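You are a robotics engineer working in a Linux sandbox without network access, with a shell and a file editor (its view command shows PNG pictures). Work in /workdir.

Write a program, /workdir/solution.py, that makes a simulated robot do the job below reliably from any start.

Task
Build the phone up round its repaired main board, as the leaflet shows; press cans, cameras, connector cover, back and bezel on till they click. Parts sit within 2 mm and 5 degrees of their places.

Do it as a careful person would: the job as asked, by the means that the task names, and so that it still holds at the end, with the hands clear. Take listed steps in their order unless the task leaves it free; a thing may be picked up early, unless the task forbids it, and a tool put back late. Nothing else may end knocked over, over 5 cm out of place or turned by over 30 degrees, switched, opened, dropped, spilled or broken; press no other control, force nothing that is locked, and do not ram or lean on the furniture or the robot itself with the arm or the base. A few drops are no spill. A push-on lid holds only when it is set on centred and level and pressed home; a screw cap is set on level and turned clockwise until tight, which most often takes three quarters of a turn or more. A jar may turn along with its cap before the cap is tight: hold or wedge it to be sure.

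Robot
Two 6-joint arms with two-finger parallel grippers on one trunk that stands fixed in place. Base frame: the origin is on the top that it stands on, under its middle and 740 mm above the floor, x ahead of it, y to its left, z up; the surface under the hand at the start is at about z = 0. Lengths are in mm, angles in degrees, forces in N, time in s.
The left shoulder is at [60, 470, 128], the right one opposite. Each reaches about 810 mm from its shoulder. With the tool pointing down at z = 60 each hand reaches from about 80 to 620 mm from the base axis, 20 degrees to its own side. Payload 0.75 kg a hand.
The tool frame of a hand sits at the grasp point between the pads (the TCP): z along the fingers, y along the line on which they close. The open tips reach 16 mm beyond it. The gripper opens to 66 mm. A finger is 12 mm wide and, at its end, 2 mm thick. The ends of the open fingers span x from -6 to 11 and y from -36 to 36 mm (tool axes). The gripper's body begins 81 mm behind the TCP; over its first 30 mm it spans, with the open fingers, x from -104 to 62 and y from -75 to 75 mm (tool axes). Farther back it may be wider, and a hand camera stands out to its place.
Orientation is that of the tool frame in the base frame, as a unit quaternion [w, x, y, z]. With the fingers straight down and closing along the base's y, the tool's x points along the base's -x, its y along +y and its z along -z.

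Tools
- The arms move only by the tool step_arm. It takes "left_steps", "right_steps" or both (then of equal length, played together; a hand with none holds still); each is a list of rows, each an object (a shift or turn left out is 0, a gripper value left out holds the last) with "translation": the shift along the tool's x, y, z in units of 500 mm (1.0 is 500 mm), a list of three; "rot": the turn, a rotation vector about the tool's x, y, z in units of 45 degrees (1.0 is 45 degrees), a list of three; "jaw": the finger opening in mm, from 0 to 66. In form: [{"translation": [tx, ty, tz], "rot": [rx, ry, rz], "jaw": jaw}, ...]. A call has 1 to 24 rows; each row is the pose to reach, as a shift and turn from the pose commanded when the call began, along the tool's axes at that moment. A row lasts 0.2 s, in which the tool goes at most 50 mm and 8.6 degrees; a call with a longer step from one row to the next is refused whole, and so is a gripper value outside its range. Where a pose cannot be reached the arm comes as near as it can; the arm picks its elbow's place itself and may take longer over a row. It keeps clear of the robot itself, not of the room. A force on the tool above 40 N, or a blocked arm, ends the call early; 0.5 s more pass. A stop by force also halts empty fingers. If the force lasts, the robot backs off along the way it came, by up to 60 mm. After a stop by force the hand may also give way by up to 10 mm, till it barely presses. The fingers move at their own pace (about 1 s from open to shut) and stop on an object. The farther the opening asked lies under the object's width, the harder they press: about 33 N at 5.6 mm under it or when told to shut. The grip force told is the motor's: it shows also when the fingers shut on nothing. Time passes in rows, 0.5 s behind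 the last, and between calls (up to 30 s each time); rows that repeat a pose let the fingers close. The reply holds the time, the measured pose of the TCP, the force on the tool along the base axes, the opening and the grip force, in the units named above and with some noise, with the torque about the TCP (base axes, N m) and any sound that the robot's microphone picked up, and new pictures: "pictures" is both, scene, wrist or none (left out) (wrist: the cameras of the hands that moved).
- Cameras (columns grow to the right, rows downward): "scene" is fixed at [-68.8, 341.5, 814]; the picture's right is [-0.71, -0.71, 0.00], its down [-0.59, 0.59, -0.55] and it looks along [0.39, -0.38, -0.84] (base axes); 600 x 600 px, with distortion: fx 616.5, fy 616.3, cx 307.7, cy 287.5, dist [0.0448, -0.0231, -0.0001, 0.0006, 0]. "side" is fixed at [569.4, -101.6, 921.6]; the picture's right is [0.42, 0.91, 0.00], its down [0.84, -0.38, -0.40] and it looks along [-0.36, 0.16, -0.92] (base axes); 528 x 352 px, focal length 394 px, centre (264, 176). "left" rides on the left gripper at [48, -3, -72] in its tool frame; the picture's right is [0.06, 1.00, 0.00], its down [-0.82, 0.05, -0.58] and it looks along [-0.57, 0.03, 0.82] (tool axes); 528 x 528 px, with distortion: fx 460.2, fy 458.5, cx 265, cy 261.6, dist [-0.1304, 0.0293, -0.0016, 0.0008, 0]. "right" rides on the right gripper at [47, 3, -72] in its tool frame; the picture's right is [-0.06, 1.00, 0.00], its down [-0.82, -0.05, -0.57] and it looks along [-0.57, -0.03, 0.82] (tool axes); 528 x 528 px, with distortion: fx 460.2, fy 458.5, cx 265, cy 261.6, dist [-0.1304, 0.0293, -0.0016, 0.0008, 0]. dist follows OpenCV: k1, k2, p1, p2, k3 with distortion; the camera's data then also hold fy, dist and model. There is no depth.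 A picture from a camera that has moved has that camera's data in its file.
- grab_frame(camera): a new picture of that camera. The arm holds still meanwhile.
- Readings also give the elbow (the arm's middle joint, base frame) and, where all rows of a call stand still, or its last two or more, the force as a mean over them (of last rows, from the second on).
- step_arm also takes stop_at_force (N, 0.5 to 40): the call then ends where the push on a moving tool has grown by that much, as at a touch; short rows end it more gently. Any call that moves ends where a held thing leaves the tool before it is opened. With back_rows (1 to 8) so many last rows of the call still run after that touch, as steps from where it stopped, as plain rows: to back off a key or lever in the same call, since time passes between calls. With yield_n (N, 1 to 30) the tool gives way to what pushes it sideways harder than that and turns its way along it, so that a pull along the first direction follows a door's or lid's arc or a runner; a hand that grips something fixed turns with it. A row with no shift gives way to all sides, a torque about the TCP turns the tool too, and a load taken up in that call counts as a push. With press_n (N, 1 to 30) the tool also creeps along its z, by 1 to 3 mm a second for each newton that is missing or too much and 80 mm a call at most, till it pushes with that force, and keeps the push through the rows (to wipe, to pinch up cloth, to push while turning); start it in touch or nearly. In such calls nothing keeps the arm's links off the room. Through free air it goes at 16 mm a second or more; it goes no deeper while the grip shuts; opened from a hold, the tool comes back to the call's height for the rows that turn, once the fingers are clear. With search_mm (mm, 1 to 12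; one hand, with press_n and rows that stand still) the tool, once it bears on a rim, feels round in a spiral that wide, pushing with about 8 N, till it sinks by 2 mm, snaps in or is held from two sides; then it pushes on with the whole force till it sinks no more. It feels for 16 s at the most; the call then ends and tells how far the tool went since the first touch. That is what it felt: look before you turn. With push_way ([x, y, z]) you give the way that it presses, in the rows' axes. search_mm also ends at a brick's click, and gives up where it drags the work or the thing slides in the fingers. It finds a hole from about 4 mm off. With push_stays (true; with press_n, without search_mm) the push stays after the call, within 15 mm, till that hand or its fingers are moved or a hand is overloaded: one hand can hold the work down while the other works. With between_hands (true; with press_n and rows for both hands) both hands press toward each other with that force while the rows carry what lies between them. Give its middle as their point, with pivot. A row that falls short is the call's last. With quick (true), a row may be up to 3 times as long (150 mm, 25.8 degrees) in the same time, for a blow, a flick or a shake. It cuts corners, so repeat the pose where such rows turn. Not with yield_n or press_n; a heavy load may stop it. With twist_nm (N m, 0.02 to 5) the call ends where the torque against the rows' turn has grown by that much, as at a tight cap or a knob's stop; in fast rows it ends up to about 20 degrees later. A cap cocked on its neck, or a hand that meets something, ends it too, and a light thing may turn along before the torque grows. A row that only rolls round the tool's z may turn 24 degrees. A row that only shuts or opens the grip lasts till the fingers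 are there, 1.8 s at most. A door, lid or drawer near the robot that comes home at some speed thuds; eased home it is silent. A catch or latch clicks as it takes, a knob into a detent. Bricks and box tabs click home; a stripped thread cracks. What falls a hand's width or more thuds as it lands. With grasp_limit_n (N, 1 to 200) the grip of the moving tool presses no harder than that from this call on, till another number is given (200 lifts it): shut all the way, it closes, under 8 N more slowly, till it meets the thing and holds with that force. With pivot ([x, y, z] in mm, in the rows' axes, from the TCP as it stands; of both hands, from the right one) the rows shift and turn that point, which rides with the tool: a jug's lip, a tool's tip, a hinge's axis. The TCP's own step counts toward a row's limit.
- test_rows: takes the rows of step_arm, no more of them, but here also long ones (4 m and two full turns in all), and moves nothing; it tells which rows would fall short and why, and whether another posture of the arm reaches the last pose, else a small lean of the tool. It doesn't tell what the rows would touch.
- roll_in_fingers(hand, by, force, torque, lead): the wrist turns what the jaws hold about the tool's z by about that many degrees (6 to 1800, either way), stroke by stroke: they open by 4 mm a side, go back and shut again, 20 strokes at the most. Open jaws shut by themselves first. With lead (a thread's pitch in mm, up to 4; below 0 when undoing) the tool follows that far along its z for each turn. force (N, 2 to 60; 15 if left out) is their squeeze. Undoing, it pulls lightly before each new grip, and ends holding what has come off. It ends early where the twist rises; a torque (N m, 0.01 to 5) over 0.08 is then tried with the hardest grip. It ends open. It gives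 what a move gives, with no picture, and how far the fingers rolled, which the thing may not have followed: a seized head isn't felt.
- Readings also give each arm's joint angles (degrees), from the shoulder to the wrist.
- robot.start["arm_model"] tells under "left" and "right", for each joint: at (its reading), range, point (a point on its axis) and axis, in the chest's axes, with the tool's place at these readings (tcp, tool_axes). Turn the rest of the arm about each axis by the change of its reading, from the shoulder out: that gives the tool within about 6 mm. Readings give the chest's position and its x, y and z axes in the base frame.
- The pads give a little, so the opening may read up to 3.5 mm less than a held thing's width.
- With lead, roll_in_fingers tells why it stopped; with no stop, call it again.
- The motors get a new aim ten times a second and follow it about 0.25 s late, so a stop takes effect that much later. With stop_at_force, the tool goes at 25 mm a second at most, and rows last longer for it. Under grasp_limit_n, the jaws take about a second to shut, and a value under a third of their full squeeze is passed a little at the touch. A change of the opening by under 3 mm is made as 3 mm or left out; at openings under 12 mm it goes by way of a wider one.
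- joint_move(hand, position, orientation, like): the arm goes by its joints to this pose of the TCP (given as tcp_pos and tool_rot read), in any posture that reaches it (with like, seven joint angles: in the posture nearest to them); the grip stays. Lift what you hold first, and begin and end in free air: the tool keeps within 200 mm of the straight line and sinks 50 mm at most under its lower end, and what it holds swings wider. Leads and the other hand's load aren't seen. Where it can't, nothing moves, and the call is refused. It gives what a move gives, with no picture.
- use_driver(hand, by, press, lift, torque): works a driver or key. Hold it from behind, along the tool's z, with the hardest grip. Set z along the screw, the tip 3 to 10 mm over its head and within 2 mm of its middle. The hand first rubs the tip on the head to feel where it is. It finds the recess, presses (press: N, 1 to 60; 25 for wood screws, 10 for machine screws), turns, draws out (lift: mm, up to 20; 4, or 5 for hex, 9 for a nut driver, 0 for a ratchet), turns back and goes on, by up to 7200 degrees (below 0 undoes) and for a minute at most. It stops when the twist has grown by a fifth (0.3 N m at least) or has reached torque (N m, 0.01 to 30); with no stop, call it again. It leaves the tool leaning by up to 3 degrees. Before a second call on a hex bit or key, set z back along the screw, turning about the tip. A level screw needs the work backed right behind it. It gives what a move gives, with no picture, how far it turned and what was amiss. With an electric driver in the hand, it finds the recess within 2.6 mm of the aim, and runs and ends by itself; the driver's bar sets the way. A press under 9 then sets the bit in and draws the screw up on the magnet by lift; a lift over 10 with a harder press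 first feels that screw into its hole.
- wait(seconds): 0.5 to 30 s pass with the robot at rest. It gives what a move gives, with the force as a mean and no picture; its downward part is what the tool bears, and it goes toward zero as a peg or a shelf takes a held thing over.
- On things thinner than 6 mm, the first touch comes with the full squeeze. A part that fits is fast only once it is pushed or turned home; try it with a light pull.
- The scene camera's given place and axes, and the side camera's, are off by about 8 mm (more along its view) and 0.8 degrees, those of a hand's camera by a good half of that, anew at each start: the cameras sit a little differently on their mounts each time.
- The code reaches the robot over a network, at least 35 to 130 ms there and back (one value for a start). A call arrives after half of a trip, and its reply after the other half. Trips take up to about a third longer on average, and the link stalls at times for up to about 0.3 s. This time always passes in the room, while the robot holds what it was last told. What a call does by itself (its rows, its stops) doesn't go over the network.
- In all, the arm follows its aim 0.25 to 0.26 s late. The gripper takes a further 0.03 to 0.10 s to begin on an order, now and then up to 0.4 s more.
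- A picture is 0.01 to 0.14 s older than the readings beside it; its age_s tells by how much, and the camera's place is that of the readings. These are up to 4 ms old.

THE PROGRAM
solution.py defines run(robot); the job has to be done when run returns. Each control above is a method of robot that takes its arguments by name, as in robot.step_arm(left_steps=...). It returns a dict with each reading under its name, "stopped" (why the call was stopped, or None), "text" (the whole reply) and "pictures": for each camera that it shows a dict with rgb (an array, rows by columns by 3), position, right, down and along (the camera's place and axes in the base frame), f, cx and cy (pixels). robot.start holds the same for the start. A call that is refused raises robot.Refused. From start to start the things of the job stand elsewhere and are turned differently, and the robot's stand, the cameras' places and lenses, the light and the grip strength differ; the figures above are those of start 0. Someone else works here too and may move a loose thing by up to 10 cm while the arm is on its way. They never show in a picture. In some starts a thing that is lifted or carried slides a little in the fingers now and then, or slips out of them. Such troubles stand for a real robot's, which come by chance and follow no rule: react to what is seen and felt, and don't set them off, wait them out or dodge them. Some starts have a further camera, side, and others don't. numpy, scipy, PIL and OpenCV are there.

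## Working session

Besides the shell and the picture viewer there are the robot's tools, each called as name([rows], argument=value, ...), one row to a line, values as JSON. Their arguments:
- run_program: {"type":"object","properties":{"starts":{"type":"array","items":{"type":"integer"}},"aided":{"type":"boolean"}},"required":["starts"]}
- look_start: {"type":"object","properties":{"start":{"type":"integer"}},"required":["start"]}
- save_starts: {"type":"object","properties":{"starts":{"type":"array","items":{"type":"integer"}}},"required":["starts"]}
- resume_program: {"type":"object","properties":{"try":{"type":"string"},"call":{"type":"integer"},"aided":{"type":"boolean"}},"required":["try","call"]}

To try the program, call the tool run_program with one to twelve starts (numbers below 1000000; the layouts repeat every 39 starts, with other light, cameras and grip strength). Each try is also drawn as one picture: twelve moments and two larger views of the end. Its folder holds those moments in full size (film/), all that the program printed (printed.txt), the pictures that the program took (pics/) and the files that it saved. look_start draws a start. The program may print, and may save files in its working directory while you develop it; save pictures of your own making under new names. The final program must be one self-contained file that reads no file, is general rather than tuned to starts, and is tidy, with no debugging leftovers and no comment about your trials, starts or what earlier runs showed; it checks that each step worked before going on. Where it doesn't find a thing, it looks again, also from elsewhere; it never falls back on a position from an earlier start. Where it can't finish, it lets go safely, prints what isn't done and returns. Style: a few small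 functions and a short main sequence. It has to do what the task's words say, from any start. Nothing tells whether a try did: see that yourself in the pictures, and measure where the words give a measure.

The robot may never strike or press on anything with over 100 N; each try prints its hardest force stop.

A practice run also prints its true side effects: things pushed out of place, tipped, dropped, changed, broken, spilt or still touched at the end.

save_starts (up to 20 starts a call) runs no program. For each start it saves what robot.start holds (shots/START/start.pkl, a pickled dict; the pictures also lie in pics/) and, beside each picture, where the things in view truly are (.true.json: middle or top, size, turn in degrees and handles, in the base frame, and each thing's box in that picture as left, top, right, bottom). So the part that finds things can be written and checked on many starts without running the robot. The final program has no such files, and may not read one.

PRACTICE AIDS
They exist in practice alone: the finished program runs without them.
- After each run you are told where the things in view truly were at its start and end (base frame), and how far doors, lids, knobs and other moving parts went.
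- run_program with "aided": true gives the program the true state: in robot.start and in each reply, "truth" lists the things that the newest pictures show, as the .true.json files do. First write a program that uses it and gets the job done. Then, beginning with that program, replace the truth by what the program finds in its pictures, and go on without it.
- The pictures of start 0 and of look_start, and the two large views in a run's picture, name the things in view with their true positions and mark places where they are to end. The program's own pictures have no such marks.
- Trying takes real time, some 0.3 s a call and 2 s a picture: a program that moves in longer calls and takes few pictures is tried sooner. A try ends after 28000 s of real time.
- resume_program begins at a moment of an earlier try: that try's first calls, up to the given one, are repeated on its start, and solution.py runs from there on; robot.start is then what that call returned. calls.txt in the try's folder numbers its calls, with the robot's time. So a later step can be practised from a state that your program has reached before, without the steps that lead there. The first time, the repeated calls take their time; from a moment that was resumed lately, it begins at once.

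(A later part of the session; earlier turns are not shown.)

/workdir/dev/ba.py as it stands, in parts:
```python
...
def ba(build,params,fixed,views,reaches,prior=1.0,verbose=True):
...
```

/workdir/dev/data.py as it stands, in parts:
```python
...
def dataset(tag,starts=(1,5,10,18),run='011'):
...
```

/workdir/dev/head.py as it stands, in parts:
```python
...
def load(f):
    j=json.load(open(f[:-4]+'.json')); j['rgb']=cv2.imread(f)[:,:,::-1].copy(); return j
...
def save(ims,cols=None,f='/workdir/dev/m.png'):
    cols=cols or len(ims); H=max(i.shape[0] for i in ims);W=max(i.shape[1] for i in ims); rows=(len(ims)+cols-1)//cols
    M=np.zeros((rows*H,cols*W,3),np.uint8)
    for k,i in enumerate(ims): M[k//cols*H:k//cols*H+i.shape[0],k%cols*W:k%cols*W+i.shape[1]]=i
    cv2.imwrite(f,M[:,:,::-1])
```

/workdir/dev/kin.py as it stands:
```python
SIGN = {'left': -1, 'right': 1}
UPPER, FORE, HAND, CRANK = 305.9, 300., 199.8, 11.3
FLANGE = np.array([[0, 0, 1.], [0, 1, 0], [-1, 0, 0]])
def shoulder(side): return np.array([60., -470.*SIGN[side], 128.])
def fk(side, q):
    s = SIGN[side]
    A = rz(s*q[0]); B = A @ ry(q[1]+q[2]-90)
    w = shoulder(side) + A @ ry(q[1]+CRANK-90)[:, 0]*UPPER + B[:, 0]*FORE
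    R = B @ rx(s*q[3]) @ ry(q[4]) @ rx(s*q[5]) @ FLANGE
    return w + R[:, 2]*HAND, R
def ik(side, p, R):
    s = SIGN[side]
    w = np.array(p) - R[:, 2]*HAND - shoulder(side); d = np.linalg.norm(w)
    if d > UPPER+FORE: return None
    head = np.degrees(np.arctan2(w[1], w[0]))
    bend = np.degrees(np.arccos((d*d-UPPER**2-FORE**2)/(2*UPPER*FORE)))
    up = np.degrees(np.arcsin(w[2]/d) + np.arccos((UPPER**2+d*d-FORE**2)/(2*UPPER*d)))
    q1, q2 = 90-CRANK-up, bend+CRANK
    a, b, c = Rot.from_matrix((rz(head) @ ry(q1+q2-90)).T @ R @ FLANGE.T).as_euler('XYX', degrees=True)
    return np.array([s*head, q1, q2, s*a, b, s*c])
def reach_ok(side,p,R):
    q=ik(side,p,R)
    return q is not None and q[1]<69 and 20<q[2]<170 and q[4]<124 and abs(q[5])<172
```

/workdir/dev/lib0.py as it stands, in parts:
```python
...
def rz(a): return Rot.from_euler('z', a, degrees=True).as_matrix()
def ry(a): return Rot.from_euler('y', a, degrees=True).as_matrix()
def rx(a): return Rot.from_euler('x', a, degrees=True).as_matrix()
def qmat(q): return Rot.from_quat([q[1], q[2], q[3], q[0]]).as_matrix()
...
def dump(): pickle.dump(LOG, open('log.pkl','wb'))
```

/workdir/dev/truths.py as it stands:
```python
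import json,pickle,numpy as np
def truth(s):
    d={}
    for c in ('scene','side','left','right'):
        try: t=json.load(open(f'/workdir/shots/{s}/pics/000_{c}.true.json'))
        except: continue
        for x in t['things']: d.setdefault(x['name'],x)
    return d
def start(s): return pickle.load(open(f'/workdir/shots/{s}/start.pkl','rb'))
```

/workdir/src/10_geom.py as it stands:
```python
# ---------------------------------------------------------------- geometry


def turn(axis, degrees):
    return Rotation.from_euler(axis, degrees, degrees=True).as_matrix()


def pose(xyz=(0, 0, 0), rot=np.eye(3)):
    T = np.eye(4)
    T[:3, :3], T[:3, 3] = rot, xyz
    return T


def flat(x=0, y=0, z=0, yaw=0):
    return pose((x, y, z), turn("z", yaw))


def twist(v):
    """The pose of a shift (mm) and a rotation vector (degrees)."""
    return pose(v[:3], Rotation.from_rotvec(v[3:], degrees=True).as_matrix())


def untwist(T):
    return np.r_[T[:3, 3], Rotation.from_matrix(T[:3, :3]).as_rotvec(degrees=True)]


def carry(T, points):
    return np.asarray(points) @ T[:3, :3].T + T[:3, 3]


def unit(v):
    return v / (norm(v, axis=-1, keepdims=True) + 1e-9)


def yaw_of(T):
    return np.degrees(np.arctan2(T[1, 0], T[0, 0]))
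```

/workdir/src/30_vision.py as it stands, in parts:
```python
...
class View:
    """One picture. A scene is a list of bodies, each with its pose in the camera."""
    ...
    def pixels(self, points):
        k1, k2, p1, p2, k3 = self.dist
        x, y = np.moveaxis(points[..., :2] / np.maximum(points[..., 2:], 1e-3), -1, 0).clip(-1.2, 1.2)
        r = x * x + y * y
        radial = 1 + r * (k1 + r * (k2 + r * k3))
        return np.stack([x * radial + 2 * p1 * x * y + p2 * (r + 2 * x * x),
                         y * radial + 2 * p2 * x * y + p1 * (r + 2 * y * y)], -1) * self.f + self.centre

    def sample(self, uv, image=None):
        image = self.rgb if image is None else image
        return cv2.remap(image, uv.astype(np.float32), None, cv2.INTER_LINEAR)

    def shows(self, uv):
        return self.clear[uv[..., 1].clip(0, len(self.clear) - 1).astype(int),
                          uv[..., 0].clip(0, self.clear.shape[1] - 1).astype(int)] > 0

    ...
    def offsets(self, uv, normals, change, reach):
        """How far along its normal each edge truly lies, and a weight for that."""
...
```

View /workdir/dev/m.png

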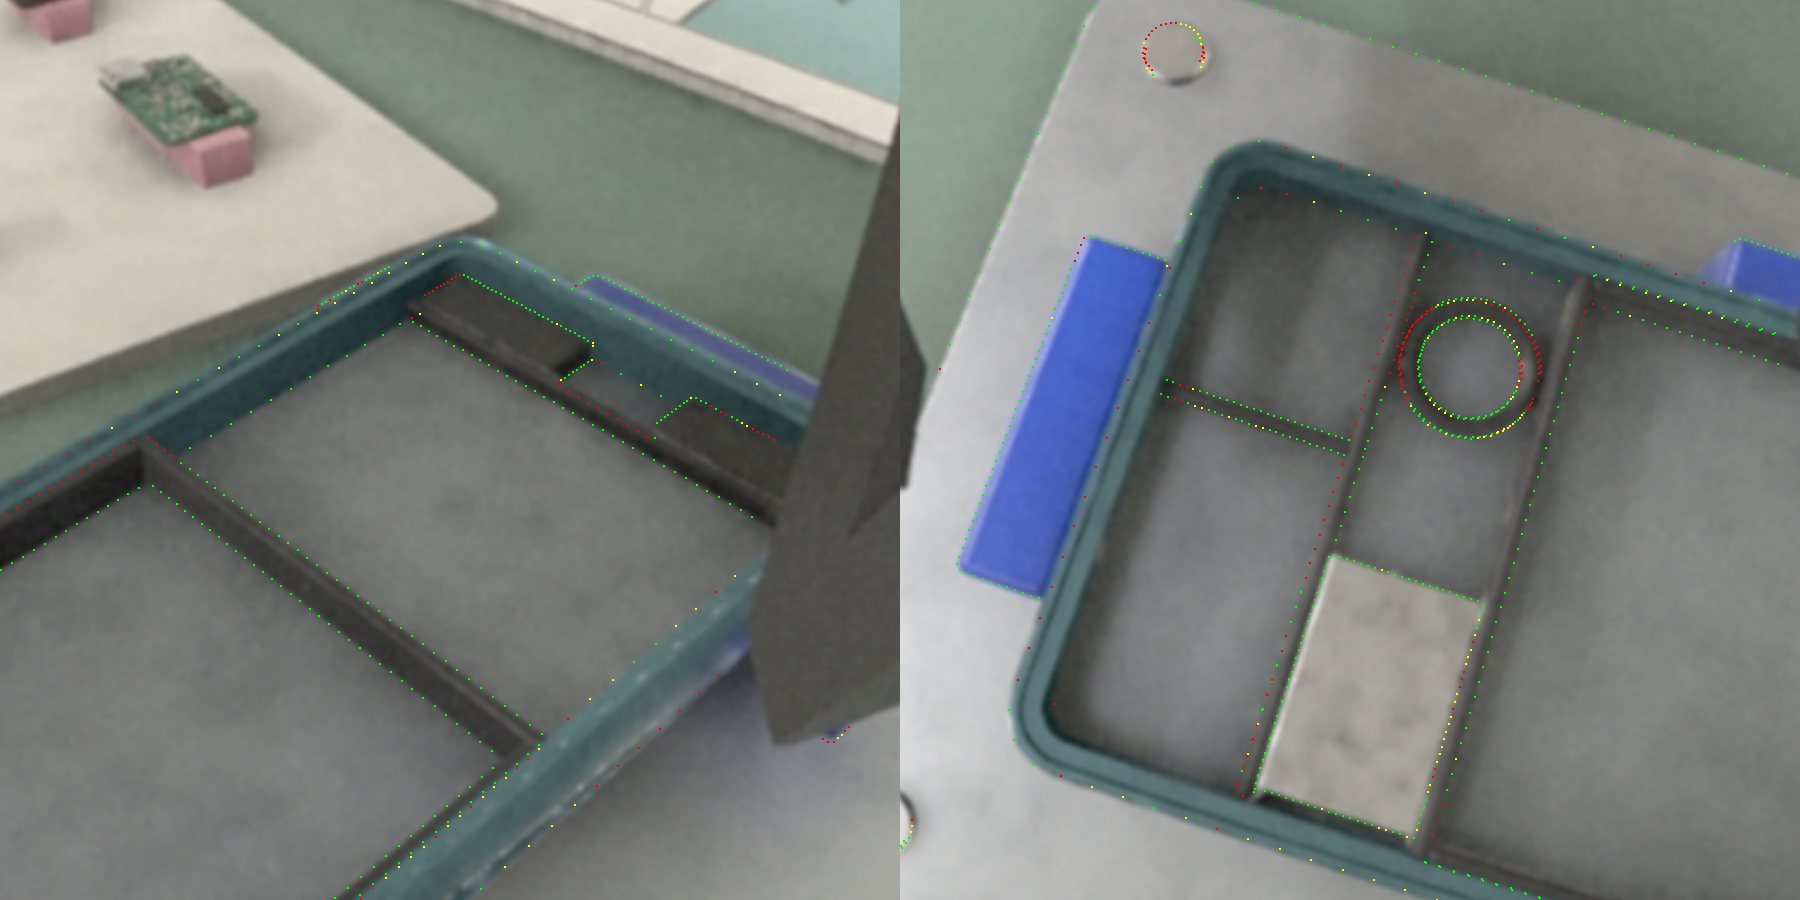

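```bash
cd /workdir; cat > dev/errs.py <<'E'
exec(open('dev/head.py').read()); exec(open('dev/lib0.py').read()); exec(open('dev/kin.py').read()); exec(open('dev/data.py').read())
from scipy.optimize import least_squares
def chain(side,q):
    s=SIGN[side]; S=shoulder(side)
    A=rz(s*q[0]); B=A@ry(q[1]+q[2]-90); e=S+A@ry(q[1]+CRANK-90)[:,0]*UPPER; w=e+B[:,0]*FORE
    C=B@rx(s*q[3]); D=C@ry(q[4])
    return np.array([S,S,e,w,w,w]),np.array([s*A[:,2],A[:,1],A[:,1],s*B[:,0],C[:,1],s*D[:,0]])
def gather():
    fp=pickle.load(open('dev/frame_poses3.pkl','rb'))[1]; m=pickle.load(open('dev/mats2.pkl','rb'))
    out={}
    for s in (1,5,10,18):
        L=pickle.load(open(f'/workdir/runs/011_start{s}/log.pkl','rb')); t=truth(s); prev={}
        for i,l in enumerate(L):
            side=l['side']; q=np.array(l['r'][side+'_joint angles'])[[0,1,3,4,5,6]]; dq=q-prev.get(side,q); prev[side]=q
            tag=l['tag']; src={'frame':fp,'wide':m['wide'][1],'small':m['small'][1]}.get(tag,{})
            if (s,i) not in src: continue
            if tag=='frame': W=flat(*t['open phone frame']['centre'][:2],0,-90)
            elif tag=='wide': o=t['teal phone back']; W=flat(*o['centre'][:2],0,o['yaw'])@flat(-45,30)
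            else: o=t['repaired main board']; W=flat(*o['centre'][:2],0,o['yaw'])@flat(35,85)
            v=View(l['r']['pictures'][side]); tool=pose(l['r'][side+'_tcp_pos'],qmat(l['r'][side+'_tool_rot']))
            out.setdefault((s,side),[]).append(dict(i=i,tag=tag,q=q,dq=dq,W=W,T=src[(s,i)],given=v.given,tool=tool,mount=inv(tool)@v.given,qc=ik(side,l['cp'],l['cR']),age=l['r']['pictures'][side]['age_s']))
    return out
if __name__=='__main__':
    pickle.dump(gather(),open('dev/errs.pkl','wb'))
E
python3 dev/errs.py; cat > dev/t.py <<'E'
exec(open('dev/errs.py').read().split("if __name__")[0])
D=pickle.load(open('dev/errs.pkl','rb'))
def grav(side,q):
    P,A=chain(side,q); p,R=fk(side,q); g=np.array([0,0,-9.81])
    ms=[(.8,(P[1]+P[2])/2,2),(.7,(P[2]+P[3])/2,4),(.8,P[3]+R[:,2]*90+R[:,0]*15,6)]
    return np.array([sum(np.cross(c-P[j],m*g)@A[j] for m,c,n in ms if j<n)/1000 for j in range(6)])
def run(opts,show=False):
  tot=[]
  for (s,side),obs in D.items():
    for o in obs: o['g']=grav(side,o['q'])
    M=obs[0]['mount']
    def res(x,raw=False):
        r=[]
        for o in obs:
            dq=x[:6]*('off' in opts)+('flex' in opts)*x[15:21]*o['g']+('back' in opts)*x[21:27]*np.tanh(o['dq']/1.)+('gb' in opts)*x[27:33]*np.tanh(o['g']/.05)+('scale' in opts)*x[33:39]*(o['q']-[0,30,70,0,90,0])/50+('soft' in opts)*x[45:51]*(o['qc']-o['q'])
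            p,R=fk(side,o['q']+dq); C=pose(p,R)@M@twist(x[6:12])
            if 'base' in opts: C=pose(shoulder(side))@twist(x[39:45])@pose(-shoulder(side))@C
            W=o['W']@(flat(*x[12:14],0,x[14]) if o['tag']!='frame' else np.eye(4))
            piv=pose((0,0,130)); e=untwist(inv(C@piv)@W@inv(o['T'])@piv); r.append(e)
        r=np.array(r)
        if raw: return r
        return np.r_[(r/[.15,.15,.3,.15,.15,.1]).ravel(),x[:6]/3,x[6:9]/4,x[9:12]/1,x[12:15]/1,x[15:]/2]
    f=least_squares(res,np.zeros(51),loss='soft_l1',max_nfev=15); r=res(f.x,True); tot.append(r)
    if show:
        print(s,side,len(obs),'rms',np.sqrt((r**2).mean(0)),'off',f.x[:6],'cam',f.x[6:12],'mat',f.x[12:15])
        for n,a in (('flex',15),('back',21),('gb',27),('scale',33),('base',39),('soft',45)):
            if n in opts: print('    ',n,f.x[a:a+6])
  r=np.vstack(tot); print(opts,'rms',np.sqrt((r**2).mean(0)),'med',np.median(abs(r),0),flush=True)
if __name__=='__main__':
  for o in sys.argv[1:]: run(o.split(','),'show' in o)
E
(python3 dev/t.py off,show off,flex off,gb off,scale > /tmp/a.txt & python3 dev/t.py off,back,show off,soft off,base  > /tmp/b.txt; wait); cat /tmp/a.txt /tmp/b.txt
```

```text
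1 right 23 rms [1.87 1.37 0.77 0.23 0.45 0.25] off [-0.11 -1.49  2.55  3.69 -4.14 -1.1 ] cam [-1.4   0.76 -5.42 -0.67  0.41  0.22] mat [-1.9  -1.01  0.39]
1 left 27 rms [0.35 0.47 0.61 0.12 0.17 0.1 ] off [ 1.31  0.41 -1.1  -3.4   0.37  0.34] cam [ 6.67  1.15  0.79 -0.17 -0.55  0.05] mat [-0.88  2.02  0.46]
5 right 25 rms [0.58 0.65 0.36 0.2  0.23 0.12] off [ 0.21  0.06 -0.37 -1.58  0.71 -1.36] cam [ 1.72  3.41 -3.98 -0.5   0.05 -0.24] mat [-0.21 -0.09 -0.07]
5 left 20 rms [0.31 0.21 0.2  0.1  0.14 0.07] off [ 0.81 -0.12  0.16 -1.31 -0.69  3.73] cam [-3.41  1.87  0.7  -0.11  0.51 -0.79] mat [-0.17  0.01  0.02]
10 right 25 rms [0.34 0.3  0.33 0.1  0.13 0.09] off [ 1.25  0.24  0.05 -2.8  -0.8   3.32] cam [ 4.17 -1.65 -0.03 -0.13  0.48  0.14] mat [ 0.07  1.7  -0.16]
10 left 25 rms [0.54 0.41 0.62 0.15 0.19 0.15] off [ 1.53  0.49 -1.22 -4.17  1.44  2.07] cam [-1.02  1.62 -2.9  -0.04  0.15 -0.07] mat [-0.32  0.38 -0.13]
18 right 24 rms [0.97 1.01 0.64 0.2  0.21 0.11] off [-0.33  0.55 -1.03 -1.1   2.19  4.07] cam [ 2.93 -4.18 -3.13  0.27 -0.01  0.17] mat [ 0.64 -0.11 -0.51]
18 left 27 rms [0.55 0.48 0.62 0.24 0.3  0.25] off [-0.84 -0.05 -0.44  0.26  2.18 -2.12] cam [-0.78  1.53  3.71  0.46 -0.12  0.21] mat [-0.51 -1.81  0.79]
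['off', 'show'] rms [0.83 0.7  0.55 0.18 0.25 0.16] med [0.31 0.33 0.33 0.1  0.17 0.08]
['off', 'flex'] rms [1.02 1.36 1.26 0.62 0.96 0.43] med [0.37 0.37 0.4  0.16 0.33 0.11]
['off', 'gb'] rms [0.85 0.73 0.55 0.17 0.25 0.17] med [0.25 0.27 0.3  0.1  0.16 0.09]
['off', 'scale'] rms [0.39 0.37 0.43 0.17 0.21 0.17] med [0.2  0.22 0.23 0.1  0.12 0.08]
1 right 23 rms [1.66 1.25 0.81 0.25 0.48 0.29] off [-0.09 -1.46  2.58  3.67 -4.19 -1.18] cam [-1.69  1.44 -5.82 -0.68  0.38  0.36] mat [-1.67 -0.58  0.38]
     back [ 0.09 -0.1  -0.25 -0.11 -0.16  0.02]
1 left 27 rms [0.35 0.45 0.52 0.12 0.19 0.11] off [ 1.35  0.33 -1.08 -3.37  0.41 -0.87] cam [ 5.39  0.68  1.2  -0.15  0.15 -0.89] mat [-0.41  1.66  0.41]
     back [-0.    0.02  0.01 -0.02 -0.08 -0.  ]
5 right 25 rms [0.55 0.63 0.37 0.2  0.22 0.11] off [ 0.21  0.06 -0.42 -1.53  0.77 -1.14] cam [ 1.55  3.28 -3.82 -0.51  0.2  -0.45] mat [-0.62 -0.26 -0.05]
     back [-0.02 -0.03 -0.01  0.   -0.04  0.02]
5 left 20 rms [0.28 0.18 0.22 0.09 0.09 0.05] off [ 0.84 -0.13  0.19 -1.34 -0.78  4.62] cam [-2.99  2.08  0.59 -0.02  0.07 -0.09] mat [0.07 0.06 0.03]
     back [ 0.01  0.01 -0.    0.02 -0.02  0.  ]
10 right 25 rms [0.69 0.63 0.44 0.93 1.89 0.41] off [ 0.87  0.18  0.23 -1.63 -0.96  1.18] cam [ 1.29 -0.53 -0.03  0.08  0.92  0.78] mat [-0.17  0.49 -0.07]
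     back [ 0.02 -0.03 -0.04  0.07 -0.    0.03]
10 left 25 rms [0.63 0.59 0.58 0.33 0.37 0.16] off [ 1.72  0.4  -1.51 -4.5   1.96  1.85] cam [-1.53  0.56 -0.94  0.02  0.4  -0.46] mat [-0.88 -0.11 -0.3 ]
     back [-0.01 -0.05 -0.04 -0.05 -0.17  0.01]
18 right 24 rms [0.98 1.03 0.59 0.28 0.31 0.13] off [-0.24  0.39 -0.97 -1.25  2.19  3.73] cam [ 3.69 -3.97 -2.45  0.52 -0.24  0.55] mat [ 0.8  -0.   -0.45]
     back [ 0.    0.04  0.05  0.03 -0.04 -0.02]
18 left 27 rms [0.65 0.87 1.13 0.29 0.23 0.27] off [-0.89  0.36 -0.54  0.31  2.04 -1.13] cam [-0.06  1.21  0.65  0.11 -0.68  0.99] mat [-0.21 -1.08  0.88]
     back [-0.01  0.04  0.   -0.05 -0.02  0.02]
['off', 'back', 'show'] rms [0.82 0.77 0.65 0.4  0.73 0.22] med [0.34 0.34 0.29 0.13 0.22 0.1 ]
['off', 'soft'] rms [0.61 0.71 0.67 0.27 0.34 0.21] med [0.23 0.22 0.33 0.12 0.19 0.1 ]
['off', 'base'] rms [0.34 0.38 0.32 0.13 0.18 0.09] med [0.19 0.24 0.2  0.09 0.1  0.05]
```

```bash
cd /workdir
cat > dev/t.py <<'E'
exec(open('dev/head.py').read()); exec(open('dev/data.py').read())
vs=[v for v,T in dataset('jaw',starts=(10,))]
ims=[]
for v in [vs[i] for i in (0,2,4,6)]:
    print(v.r['left_opening'])
    im=np.clip(255*(v.rgb.clip(0)/255.)**0.5,0,255).astype(np.uint8)[::-1,::-1].copy()
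    for k in range(0,528,50):
        cv2.line(im,(k,0),(k,6),(255,0,0)); cv2.line(im,(0,k),(6,k),(255,0,0))
    ims.append(im)
save(ims,2)
E
python3 dev/t.py
```

```text
66.1
40.0
20.0
7.9
```

View /workdir/dev/m.png

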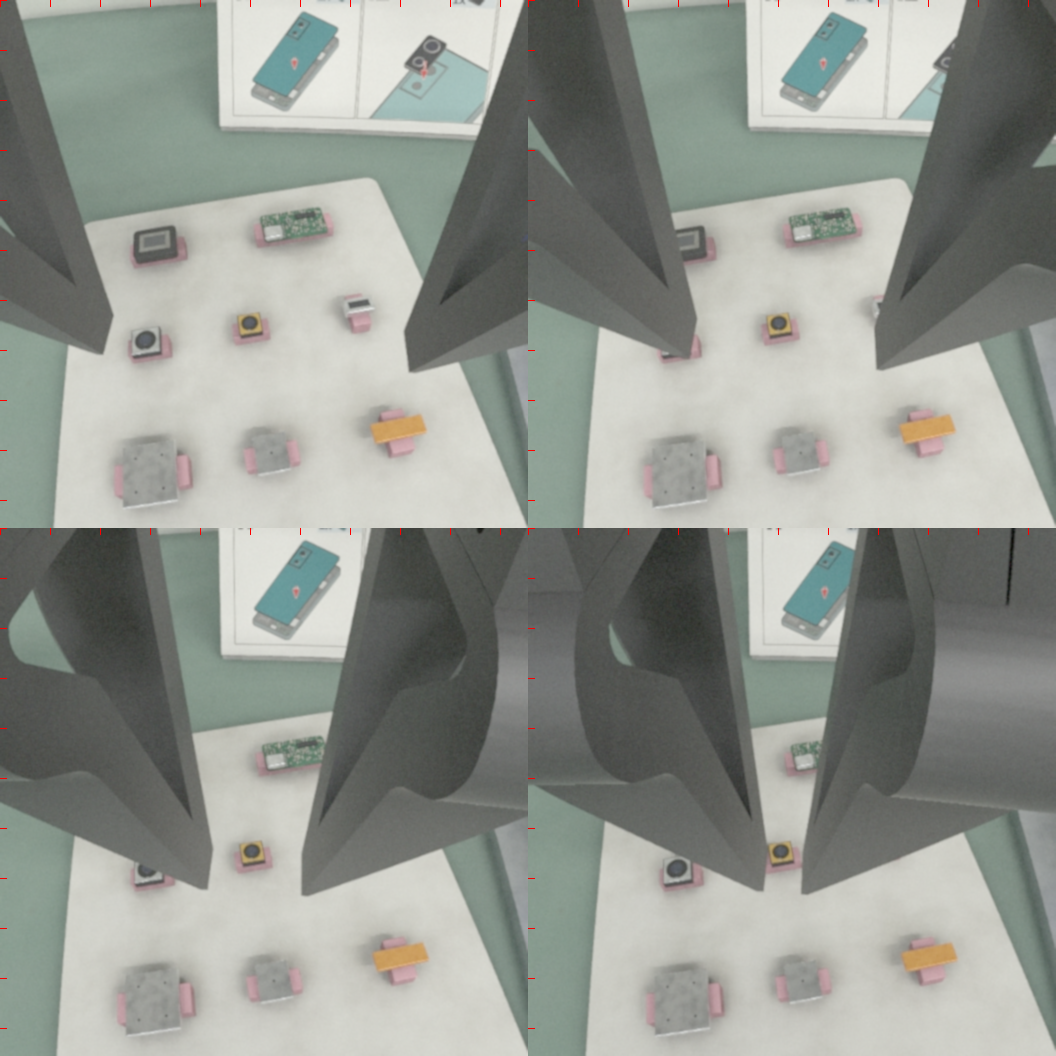

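```bash
cd /workdir; cat > dev/ba_finger.py <<'E'
exec(open('dev/head.py').read()); exec(open('dev/data.py').read()); exec(open('dev/ba.py').read()); exec(open('dev/lib0.py').read())
from scipy.optimize import least_squares
groups={}
for tag in ('jaw','small','wide'):
  for v,T in dataset(tag):
    v.clear[4:-4,4:-4]=1
    tool=pose(v.r[v.side+'_tcp_pos'],qmat(v.r[v.side+'_tool_rot'])); v.M=inv(v.given)@tool; v.o=v.r[v.side+'_opening']
    g=groups.setdefault((v.key[0],v.side),[])
    if tag=='jaw' or len([u for u in g if u.o>65])<5: g.append(v)
keys=list(groups)
def ray(v,uv): 
    p=cv2.undistortPoints(np.array([[527.-uv[0],527-uv[1]]]),np.array([[v.f[0],0,v.centre[0]],[0,v.f[1],v.centre[1]],[0,0,1]]),np.array(v.dist))[0,0]; return np.r_[p,1]
v=groups[(10,'left')][0]; C=inv(v.M); print(C)
for uv in [(113,315),(103,353),(25,0),(0,307),(404,332),(409,372),(510,0),(527,345)]:
    d=C[:3,:3]@ray(v,uv); y=33*np.sign(d[1]); print(uv,C[:3,3]+d*(y-C[1,3])/d[1])
E
python3 dev/ba_finger.py
```

```text
[[  0.06  -0.82  -0.57  46.47]
 [  1.     0.05   0.03  -3.  ]
 [  0.    -0.57   0.82 -70.98]
 [  0.     0.     0.     1.  ]]
(113, 315) [-0.46 33.   18.17]
(103, 353) [ 8.77 33.   18.19]
(25, 0) [-14.65  33.   -44.47]
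(0, 307) [ 19.77  33.   -20.45]
(404, 332) [ -2.87 -33.    23.63]
(409, 372) [  7.07 -33.    23.41]
(510, 0) [-17.97 -33.   -44.92]
(527, 345) [ 22.64 -33.   -23.18]
```

```bash
cd /workdir; sed -i '/^v=groups/,$d' dev/ba_finger.py; cat >> dev/ba_finger.py <<'E'
# params: per side finger: far point A(x,y), B(x,y,z), C(x,y,z), near start E(x,y,z), D(x,y)
def segs(p,o):
    out=[]
    for s,q in ((1,p[:11]),(-1,p[11:22])):
        A=np.array([q[0],q[1],-40.]);B=q[2:5];C=q[5:8]; D=np.array([q[8],q[9],-5.]); E=C+[q[10],0,0]
        for a,b,t in ((B,A,np.linspace(.04,1,20)),(C,B,np.linspace(.15,.85,10)),(D,E,np.linspace(0,.92,15))):
            P=a+np.outer(t,b-a); P[:,1]=s*(P[:,1]+o/2); d=(b-a)*[1,s,1]*s
            out.append(np.c_[P,np.tile(d/norm(d),(len(t),1))])
    return np.vstack(out)
q=[-15,0,-2.5,0,17,7,0,17,12,2,0]; p=np.array(q+q,float)
def measure(v,M,p,reach):
    S=segs(p,v.o); P=carry(M,S[:,:3]); t=S[:,3:]@M[:3,:3].T; uv=v.pixels(P); n=unit(v.pixels(P+unit(np.cross(P,t))*.2)-uv)
    d,w=v.offsets(uv,n,np.tile([1.,1,1],(len(P),1))*SG,reach); return uv+d[:,None]*n,n,w*v.shows(uv)
v=groups[(10,'left')][0]
tw={k:np.zeros(6) for k in keys}
# coarse start: brute force shift
for SG in (1,-1):
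    S=segs(p,v.o); P=carry(v.M,S[:,:3]); t=S[:,3:]@v.M[:3,:3].T; uv=v.pixels(P); n=unit(v.pixels(P+unit(np.cross(P,t))*.2)-uv)
    if ((v.sample((uv+25*n)[None])-v.sample((uv-25*n)[None]))[0].sum(1)*SG).mean()>0: break
print(SG)
for k in keys:
    best=[]
    vs=groups[k][:5]; g=np.mgrid[-8:8.1:.7,-8:8.1:.7,-8:8.1:1].reshape(3,-1).T; sc=0
    for v in vs:
        S=segs(p,v.o); P=carry(v.M,S[:,:3]); t=S[:,3:]@v.M[:3,:3].T; a=unit(np.cross(P,t))*SG; sh=(g@v.M[:3,:3].T)[:,None]
        lg=np.log(v.rgb.sum(2)+10); sc=sc+np.tanh(v.sample(v.pixels(P+a+sh),lg)-v.sample(v.pixels(P-a+sh),lg)).clip(-1,1)[:,np.r_[0:12,20:57,65:90]].mean(1)
    tw[k][:3]=g[sc.argmax()]; print(k,tw[k][:3],sc.max()/len(vs))
p0=p.copy()
for reach in (10,8,6,4,3,2,2):
    obs=[(i,v,*measure(v,v.M@twist(tw[k]),p,reach)) for i,k in enumerate(keys) for v in groups[k]]
    def res(x,raw=False):
        r=[]
        for i,v,m,n,w in obs:
            r.append(((v.pixels(carry(v.M@twist(x[22+6*i:28+6*i]),segs(x[:22],v.o)[:,:3]))-m)*n).sum(1)*np.sqrt(w))
        r=np.concatenate(r)
        if raw: return r
        return np.r_[r/np.sqrt(1+(r/(reach/4))**2)**.5,(x[:22]-p0)/10,(x[22:].reshape(-1,6)/[3,3,3,.5,.5,.5]).ravel(),(x[:11]-x[11:22])/SYM]
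    SYM=.3
    f=least_squares(res,np.r_[p,np.concatenate([tw[k] for k in keys])],max_nfev=5); p=f.x[:22]
    for i,k in enumerate(keys): tw[k]=f.x[22+6*i:28+6*i]
    r=res(f.x,True); print(reach,np.median(abs(r[r!=0])))
print(p[:11],p[11:]); [print(k,tw[k]) for k in keys]
pickle.dump((p,tw),open('dev/finger.pkl','wb'))
ims=[]
for v in (groups[(1,'left')][0],groups[(1,'left')][5]):
    im=cv2.resize(np.clip(255*(v.rgb.clip(0)/255.)**0.5,0,255).astype(np.uint8),None,fx=2,fy=2)
    for u in v.pixels(carry(v.M@twist(tw[(1,'left')]),segs(p,v.o)[:,:3])): cv2.circle(im,tuple(np.round(u*2+.5).astype(int)),1,(255,0,0),-1)
    ims.append(im[::-1,::-1][400:800])
save(ims,1)
E
time python3 dev/ba_finger.py
```

```text
1
(1, 'left') [ 3.2 -5.2  2. ] 0.6394817
(10, 'left') [2.5 0.4 3. ] 0.6373019
(18, 'left') [ 5.3  1.1 -3. ] 0.6656898
(5, 'left') [4.6 2.5 0. ] 0.7556585
(1, 'right') [1.1 1.1 2. ] 0.724645
(5, 'right') [ 3.2 -1.7  6. ] 0.72240686
(10, 'right') [ 1.1 -4.5 -3. ] 0.7192436
(18, 'right') [-3.8 -3.1  1. ] 0.6733375
10 0.7153608406102689
8 0.501662584896478
6 0.4695568013475251
4 0.46830843854201126
3 0.45426394910476503
2 0.4337842167719801
2 0.4221083749475594
[-22.94   5.85  -1.67  -0.21  16.96  27.77   1.18  18.59  11.93  12.55 -20.19] [-23.09   5.8   -1.78  -0.04  17.06  27.8    1.17  18.64  12.01  12.49 -20.14]
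(1, 'left') [ 0.93 -5.7   1.8  -0.36 -0.11  0.25]
(10, 'left') [-0.1   0.92  3.73 -0.09  0.18 -0.18]
(18, 'left') [ 3.05  1.01 -2.65  0.02 -0.17 -0.29]
(5, 'left') [ 3.08  2.89  0.17  0.1  -0.06 -0.08]
(1, 'right') [-0.36  1.34  2.73 -0.03  0.28  0.37]
(5, 'right') [ 1.54 -1.6   5.67 -0.4   0.46  0.48]
(10, 'right') [-0.3  -4.8  -2.79 -0.06  0.11 -0.11]
(18, 'right') [-5.34 -3.35  0.35 -0.03 -0.32 -0.55]
real	0m32.340s
user	0m35.125s
sys	0m0.727s
```

View /workdir/dev/m.png

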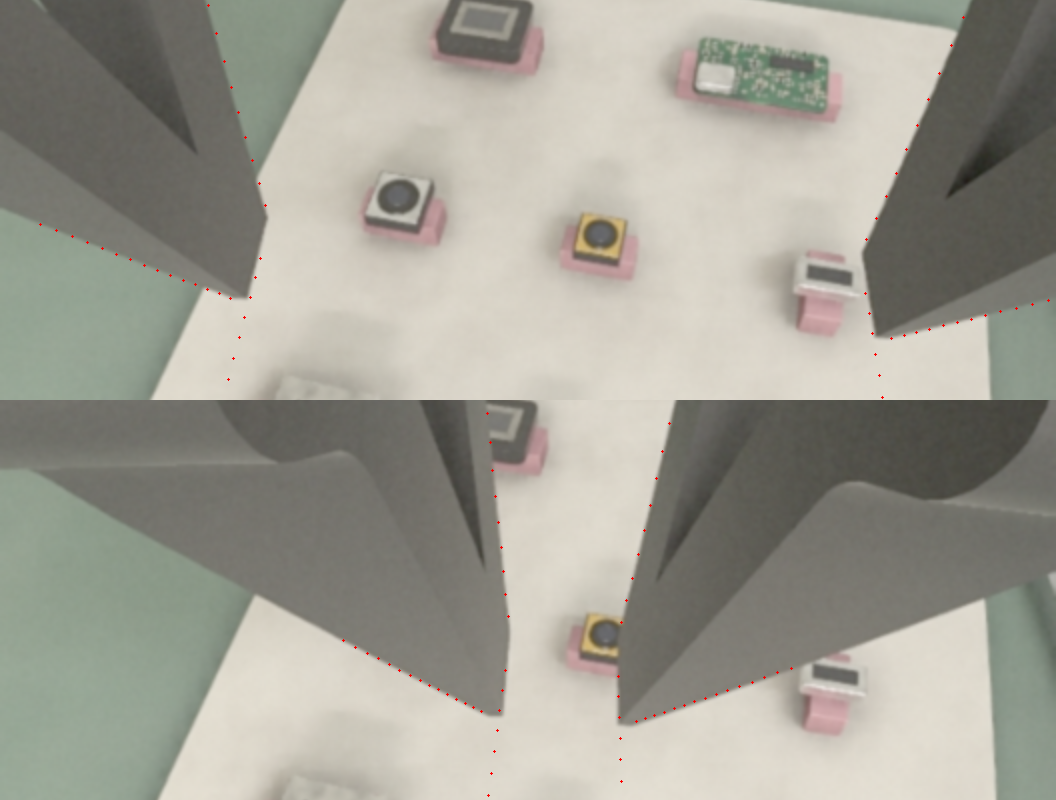

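```bash
cd /workdir; python3 - <<'E'
s=open('dev/ba_finger.py').read()
s=s.replace("B=q[2:5];C=q[5:8]; D=np.array([q[8],q[9],-5.]); E=C+[q[10],0,0]","B=q[2:5];C=B+[9.,q[6],q[7]]; D=np.array([q[8],q[9],-5.]); E=np.array([q[5],q[10],C[2]])")
s=s.replace("q=[-15,0,-2.5,0,17,7,0,17,12,2,0]","q=[-23,5.8,-1.7,0,17,7.6,0,0,12,12.5,1.2]").replace("SYM=.3","SYM=.02").replace("np.linspace(.04,1,20)","np.linspace(.04,.9,20)")
open('dev/ba_finger.py','w').write(s)
E
time python3 dev/ba_finger.py | tail -12
```

```text
3 0.4439286856102381
2 0.43250470346026304
2 0.42693806048106075
[-23.19   5.97  -1.67  -0.05  18.62   8.06   0.02  -0.15  12.72  12.96   2.71] [-23.2    5.96  -1.67  -0.05  18.63   8.06   0.02  -0.15  12.73  12.96   2.71]
(1, 'left') [ 0.72 -5.73 -0.16 -0.28 -0.03  0.24]
(10, 'left') [-0.39  0.88  2.02 -0.04  0.16 -0.19]
(18, 'left') [ 2.76  0.99 -4.35  0.13 -0.3  -0.26]
(5, 'left') [ 2.86  2.88 -1.67  0.15 -0.17 -0.05]
(1, 'right') [-0.66  1.39  1.04  0.13  0.22  0.49]
(5, 'right') [ 1.25 -1.55  3.92 -0.22  0.47  0.62]
(10, 'right') [-0.61 -4.75 -4.46  0.11  0.05  0.04]
(18, 'right') [-5.65 -3.3  -1.29  0.13 -0.42 -0.4 ]
real	0m32.841s
user	0m35.623s
sys	0m0.755s
```

View /workdir/dev/m.png

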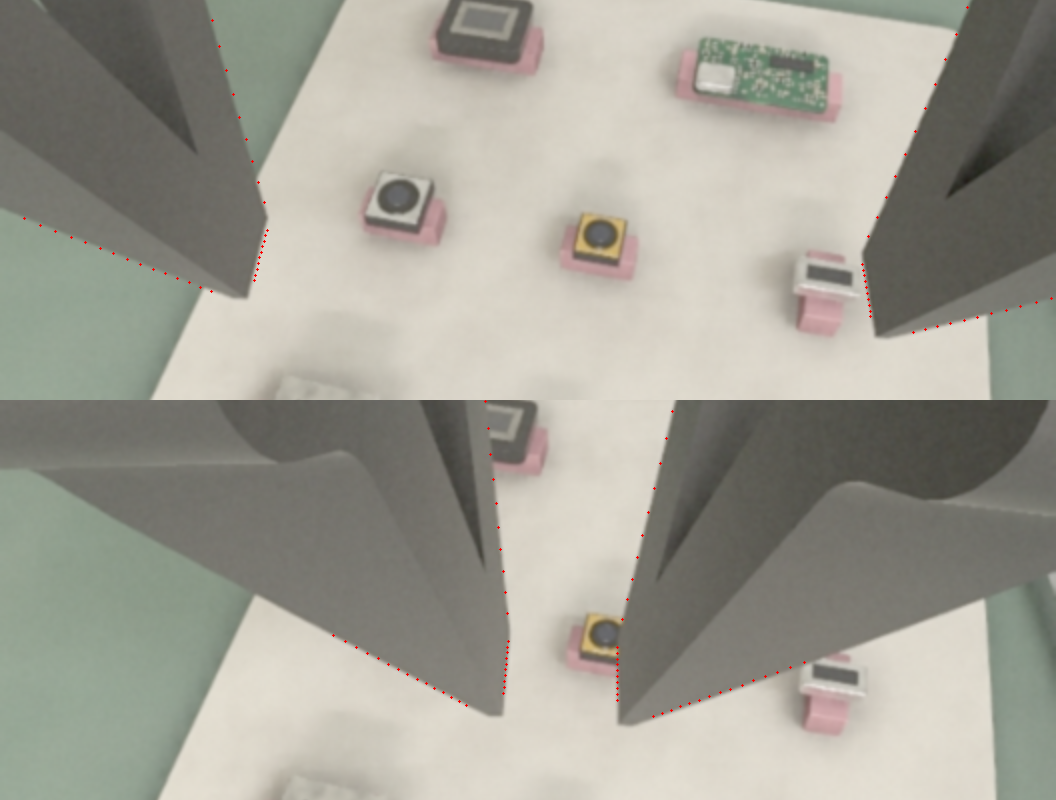

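```bash
cd /workdir; python3 - <<'E'
s=open('dev/ba_finger.py').read()
exec(s.split("tw={k:np")[0]); SG=1
p,tw=pickle.load(open('dev/finger.pkl','rb'))
for k in keys[:1]+keys[4:6]:
  for v in groups[k][:9]:
    M=v.M@twist(tw[k]); m,n,w=measure(v,M,p,3); r=((v.pixels(carry(M,segs(p,v.o)[:,:3]))-m)*n).sum(1); r[w<.3]=np.nan
    print(k,v.o,np.array([np.nanmedian(r[a:b]) for a,b in ((0,10),(10,20),(20,30),(30,37),(37,45),(45,55),(55,65),(65,75),(75,82),(82,90))]))
print(r)
E
```

```text
(1, 'left') 66.1 [ 0.51  0.57  1.02  0.5   0.5   0.1   0.08  0.46  0.29 -0.01]
(1, 'left') 50.0 [ 0.52  0.78  1.    0.94  0.84 -0.29 -0.54  0.24  0.82  0.54]
(1, 'left') 40.0 [ 0.81  1.01  0.14 -1.11 -0.78  0.53  0.39  0.07 -1.63 -1.51]
(1, 'left') 30.1 [ 0.01  0.01 -0.56 -0.57 -0.43  0.06 -0.04 -0.28 -1.03 -1.13]
(1, 'left') 20.0 [-0.33 -0.06 -0.51 -0.15 -0.01  0.4   0.45  0.16 -1.   -1.02]
(1, 'left') 12.1 [-0.42 -0.49 -0.75 -0.24 -0.13  0.02  0.02 -0.08 -1.3  -1.11]
(1, 'left') 7.9 [ 0.33  0.07 -0.18 -0.44 -0.26  0.41  0.48  0.29 -1.46 -1.4 ]
(1, 'left') 66.1 [ 0.13  0.25  0.23  0.8   0.56 -0.41 -0.59 -0.14  0.26  0.05]
(1, 'left') 66.1 [-0.57 -0.88 -0.29  0.98  0.67 -0.15 -0.42 -0.04  0.05 -0.08]
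(1, 'right') 66.1 [ 0.14  0.08 -0.13 -0.59 -0.68  0.22  0.08 -0.02 -0.36 -0.18]
(1, 'right') 66.1 [-0.97 -1.38 -0.6   0.65  0.49  0.47  0.54  0.18 -0.1  -0.08]
(1, 'right') 66.1 [-0.3  -0.04 -0.    0.31  0.08  0.6   0.19  0.7   0.13  0.09]
(1, 'right') 66.1 [ 0.4   0.5   0.77  0.3   0.13 -0.78 -0.86 -0.67  0.96  0.72]
(1, 'right') 66.1 [ 0.07  0.04  0.06 -0.11 -0.21 -0.32 -0.47 -0.58 -0.14 -0.1 ]
(5, 'right') 65.9 [-0.76 -0.71 -0.56  0.11  0.29  0.19  0.47  0.25 -0.04 -0.  ]
(5, 'right') 65.9 [ 0.06  0.07  0.34  0.49  0.28 -0.31 -0.45 -0.36  0.44  0.57]
(5, 'right') 65.9 [-0.59 -0.4  -1.01  0.05 -0.08  0.23 -0.04  0.12 -0.07 -0.09]
(5, 'right') 65.9 [ 0.07  0.23  0.16  0.   -0.11  0.14  0.24  0.2  -0.02 -0.08]
(5, 'right') 65.9 [ 1.43  1.63  0.96 -1.24 -1.23 -0.12 -0.17 -0.6  -0.44 -0.2 ]
[ 1.24  1.3   1.41  1.42  1.24  1.47  1.46  1.47  1.44  1.83  1.59  1.59  1.57  1.71  1.88  1.82  1.8   1.67  0.13 -2.48  1.07  1.09  0.73  1.02  0.93  0.75  0.96  0.83  0.95  0.97 -1.44 -1.18 -1.13
 -1.17 -1.24 -1.36 -1.45 -1.24 -1.22 -1.44 -1.11 -1.37 -1.07 -1.3  -1.06 -0.1  -0.05 -0.37 -0.1  -0.45 -0.39 -0.08 -0.05 -0.17 -0.14 -0.17 -0.16 -0.35 -0.2  -0.37 -0.17 -0.4  -0.16 -0.16 -0.16 -0.62
 -0.88 -0.81 -0.58 -0.61 -0.23 -0.45 -0.52 -0.8  -0.47   nan   nan -0.43 -0.54 -0.44 -0.48 -0.4  -0.35 -0.18 -0.21 -0.23 -0.17 -0.07 -0.13 -0.25]
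```

```bash
cd /workdir; python3 - <<'E'
s=open('dev/ba_finger.py').read()
exec(s.split("keys=list")[0]); exec(open('dev/kin.py').read())
np.set_printoptions(precision=4)
L=pickle.load(open('runs/011_start1/log.pkl','rb'))
J=[l for l in L if l['tag']=='jaw']
for l in J[2:]:
    r=l['r']; p=r['pictures']['left']; print(r['left_tcp_pos'],r['left_tool_rot'],r['left_joint angles'],p['position'],p['right'],p['along'],p['age_s'])
for k in list(groups)[:3]:
    M0=groups[k][0].M; print(k,np.std([untwist(inv(M0)@v.M) for v in groups[k]],0))
E
sed -i 's/^keys=list(groups)/keys=list(groups)\nfor k in keys:\n    M0=groups[k][0].M; M=M0@twist(np.mean([untwist(inv(M0)@v.M) for v in groups[k]],0))\n    for v in groups[k]: v.M=M/' dev/ba_finger.py; python3 dev/ba_finger.py | tail -11
```

```text
[300.5, 172.6, 114.0] [-0.006, 0.0, 1.0, 0.009] [51.1, 8.7, 0.0, 101.1, -0.1, 71.3, 51.0] [253.3 167.3 185.1] [-0.0585  0.9981  0.0164] [ 0.5646  0.0467 -0.824 ] 0.025
[300.5, 173.0, 114.1] [-0.005, 0.001, 1.0, 0.009] [51.1, 8.7, 0.0, 101.2, -0.1, 71.3, 51.0] [253.3 167.6 185. ] [-0.058   0.9981  0.0173] [ 0.5654  0.0472 -0.8234] 0.029
[299.9, 172.7, 114.1] [-0.007, 0.001, 1.0, 0.008] [51.1, 8.6, 0.0, 101.2, 0.1, 71.3, 50.9] [252.9 167.4 185.3] [-0.0581  0.9982  0.0152] [ 0.5628  0.0453 -0.8253] 0.046
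[300.1, 172.9, 114.2] [-0.006, 0.001, 1.0, 0.008] [51.1, 8.6, 0.0, 101.3, 0.0, 71.3, 50.9] [252.9 167.6 185.4] [-0.0578  0.9982  0.0158] [ 0.5638  0.0456 -0.8246] 0.016
[300.3, 173.2, 114.4] [-0.005, 0.001, 1.0, 0.008] [51.1, 8.6, 0.0, 101.3, -0.1, 71.3, 50.9] [253.  167.9 185.5] [-0.0575  0.9982  0.0162] [ 0.5649  0.0458 -0.8239] 0.043
(1, 'left') [0.2477 0.0527 0.1591 0.0347 0.0396 0.0328]
(10, 'left') [0.2078 0.2116 0.1147 0.0443 0.0272 0.0294]
(18, 'left') [0.1209 0.118  0.1128 0.0291 0.0478 0.0306]
2 0.12071845939672607
2 0.11993707150697369
[-23.28   5.98  -1.53  -0.12  18.8    8.34   0.11   0.12  13.04  12.23   1.62] [-23.28   5.96  -1.53  -0.12  18.82   8.38   0.1    0.14  13.07  12.25   1.63]
(1, 'left') [ 0.81 -5.72 -0.71 -0.25  0.08  0.27]
(10, 'left') [-0.33  0.91  1.75  0.16  0.01  0.1 ]
(18, 'left') [ 2.81  0.93 -4.79  0.03 -0.29 -0.37]
(5, 'left') [ 2.75  2.87 -2.18  0.21 -0.14 -0.14]
(1, 'right') [-0.68  1.35  0.7   0.07  0.3   0.43]
(5, 'right') [ 1.24 -1.58  3.52 -0.26  0.43  0.53]
(10, 'right') [-0.63 -4.79 -4.82  0.08  0.06 -0.09]
(18, 'right') [-5.58 -3.28 -1.63  0.09 -0.36 -0.43]
```

```bash
cd /workdir
cat dev/e2.py dev/e3.py dev/an.py; ls runs/008_start1 runs/009_start1 runs/010_start1; head -c 2500 runs/010_start1/printed.txt
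```

```text
def run(robot):
    L, R = Arm(robot,'left'), Arm(robot,'right')
    T={t['name']:t for t in robot.start['truth']}
    def go(arm,p,Rt,**kw):
        if not reach_ok(arm.side,p,Rt): print('no',p,ik(arm.side,p,Rt)); return
        r=arm.move(p,Rt,**kw)
        print(kw.get('tag'),arm.side,arm.cp.round(1),arm.p,r['stopped'],[k for k in r if 'reach' in k])
    def look(arm,pt,yaw,pitch,dist,tag):
        Rt=rz(yaw)@ry(pitch)@DOWN
        al=Rt@np.array([-0.57,0,0.82]); up=Rt@np.array([0.82,0,0.57])
        cam=np.array(pt)-(al+0.1*up)*dist
        go(arm,cam-Rt@np.array([48,0,-72]),Rt,pictures='wrist',hold=1,tag=tag)
    go(L,[250,380,280],DOWN)
    c=np.array(T['open phone frame']['centre'],float)
    go(R,[300,-40,140],DOWN)
    look(R,c,0,20,190,'frame')
    for dx in (-50,0,50): look(R,c+[dx,0,0],0,25,130,'frame')
    look(R,c+[-45,0,0],0,-15,135,'frame')
    look(R,c+[45,0,0],0,-15,135,'frame')
    look(R,c+[-35,-20,0],90,-5,130,'side')
    look(R,c+[-35,-32,0],90,-35,125,'side')
    look(R,c+[40,-10,0],90,-5,130,'side')
    go(R,R.cp+[0,0,50],DOWN)
    look(R,c+[-35,0,0],-90,15,130,'side')
    look(R,c+[40,0,0],-90,15,130,'side')
    go(R,R.cp+[0,-50,50],DOWN)
    for n in ('sim card carrier','camera bezel','teal phone back','charging coil plate','flat phone battery'):
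        look(R,T[n]['centre'],-12,10,125 if n[0] in 'sc' else 170 if n[0]=='t' else 130,n)
    look(R,T['sim card carrier']['centre'],78,-20,135,'sim')
    look(R,T['charging coil plate']['centre'],78,-30,150,'sim')
    go(R,[250,-100,150],rz(90)@ry(-50)@DOWN)
    # fingers seen by the other hand
    go(L,[250,60,130],DOWN,jaw=20,hold=4,pictures='wrist')
    go(R,[250,-20,110],rz(90)@ry(-55)@DOWN,pictures='wrist',hold=2)
    go(L,[250,60,130],rz(-90)@DOWN,hold=2); robot.grab_frame(camera='right')
    go(L,[250,60,130],rz(-90)@DOWN,jaw=0,hold=4,pictures='wrist'); robot.grab_frame(camera='right')
    dump()
def run(robot):
    L, R = Arm(robot,'left'), Arm(robot,'right')
    L.cR=DOWN.copy()
    Rt=rz(-90)@ry(-15)@DOWN
    L.move([300,60,70],Rt,jaw=20,hold=3)
    r=robot.wait(seconds=25); LOG.append(dict(LOG[-1],r=r,tag='w20'))
    rng=np.random.default_rng(0)
    p0=L.cp.copy()
    for k in range(30): L.move(p0+[0.02*(-1)**k,0,0],tag='tiny',hold=2)
    for k in range(30): L.move(p0+rng.normal(0,0.3,3),tag='small',hold=2)
    for k in range(30): L.move(p0+rng.normal(0,1.0,3),tag='mid',hold=2)
    dump()
exec(open('/workdir/dev/lib0.py').read()); exec(open('/workdir/dev/kin.py').read())
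import glob
J=[0,1,3,4,5,6]
def jac(side,q):
    p,R=fk(side,q); C=[]
    for j in range(6):
        d=np.zeros(6); d[j]=0.01; p2,R2=fk(side,q+d)
        C.append(np.r_[p2-p,Rot.from_matrix(R2@R.T).as_rotvec(degrees=True)]/0.01)
    return np.array(C).T
def torque(side,r):
    q=np.array(r[side+'_joint angles'])[J]; Jm=jac(side,q)
    return Jm[:3].T@np.array(r[side+'_force'])*1e-3*57.3+Jm[3:].T@np.array(r[side+'_moment'])
def last(s): return pickle.load(open(sorted(glob.glob(f'/workdir/runs/*_start{s}'))[-1]+'/log.pkl','rb'))
runs/008_start1:
calls.txt
film
film.png
log.pkl
pics
printed.txt
solution.py

runs/009_start1:
calls.txt
film
film.png
log.pkl
pics
printed.txt
solution.py

runs/010_start1:
calls.txt
film
film.png
log.pkl
pics
printed.txt
solution.py
```

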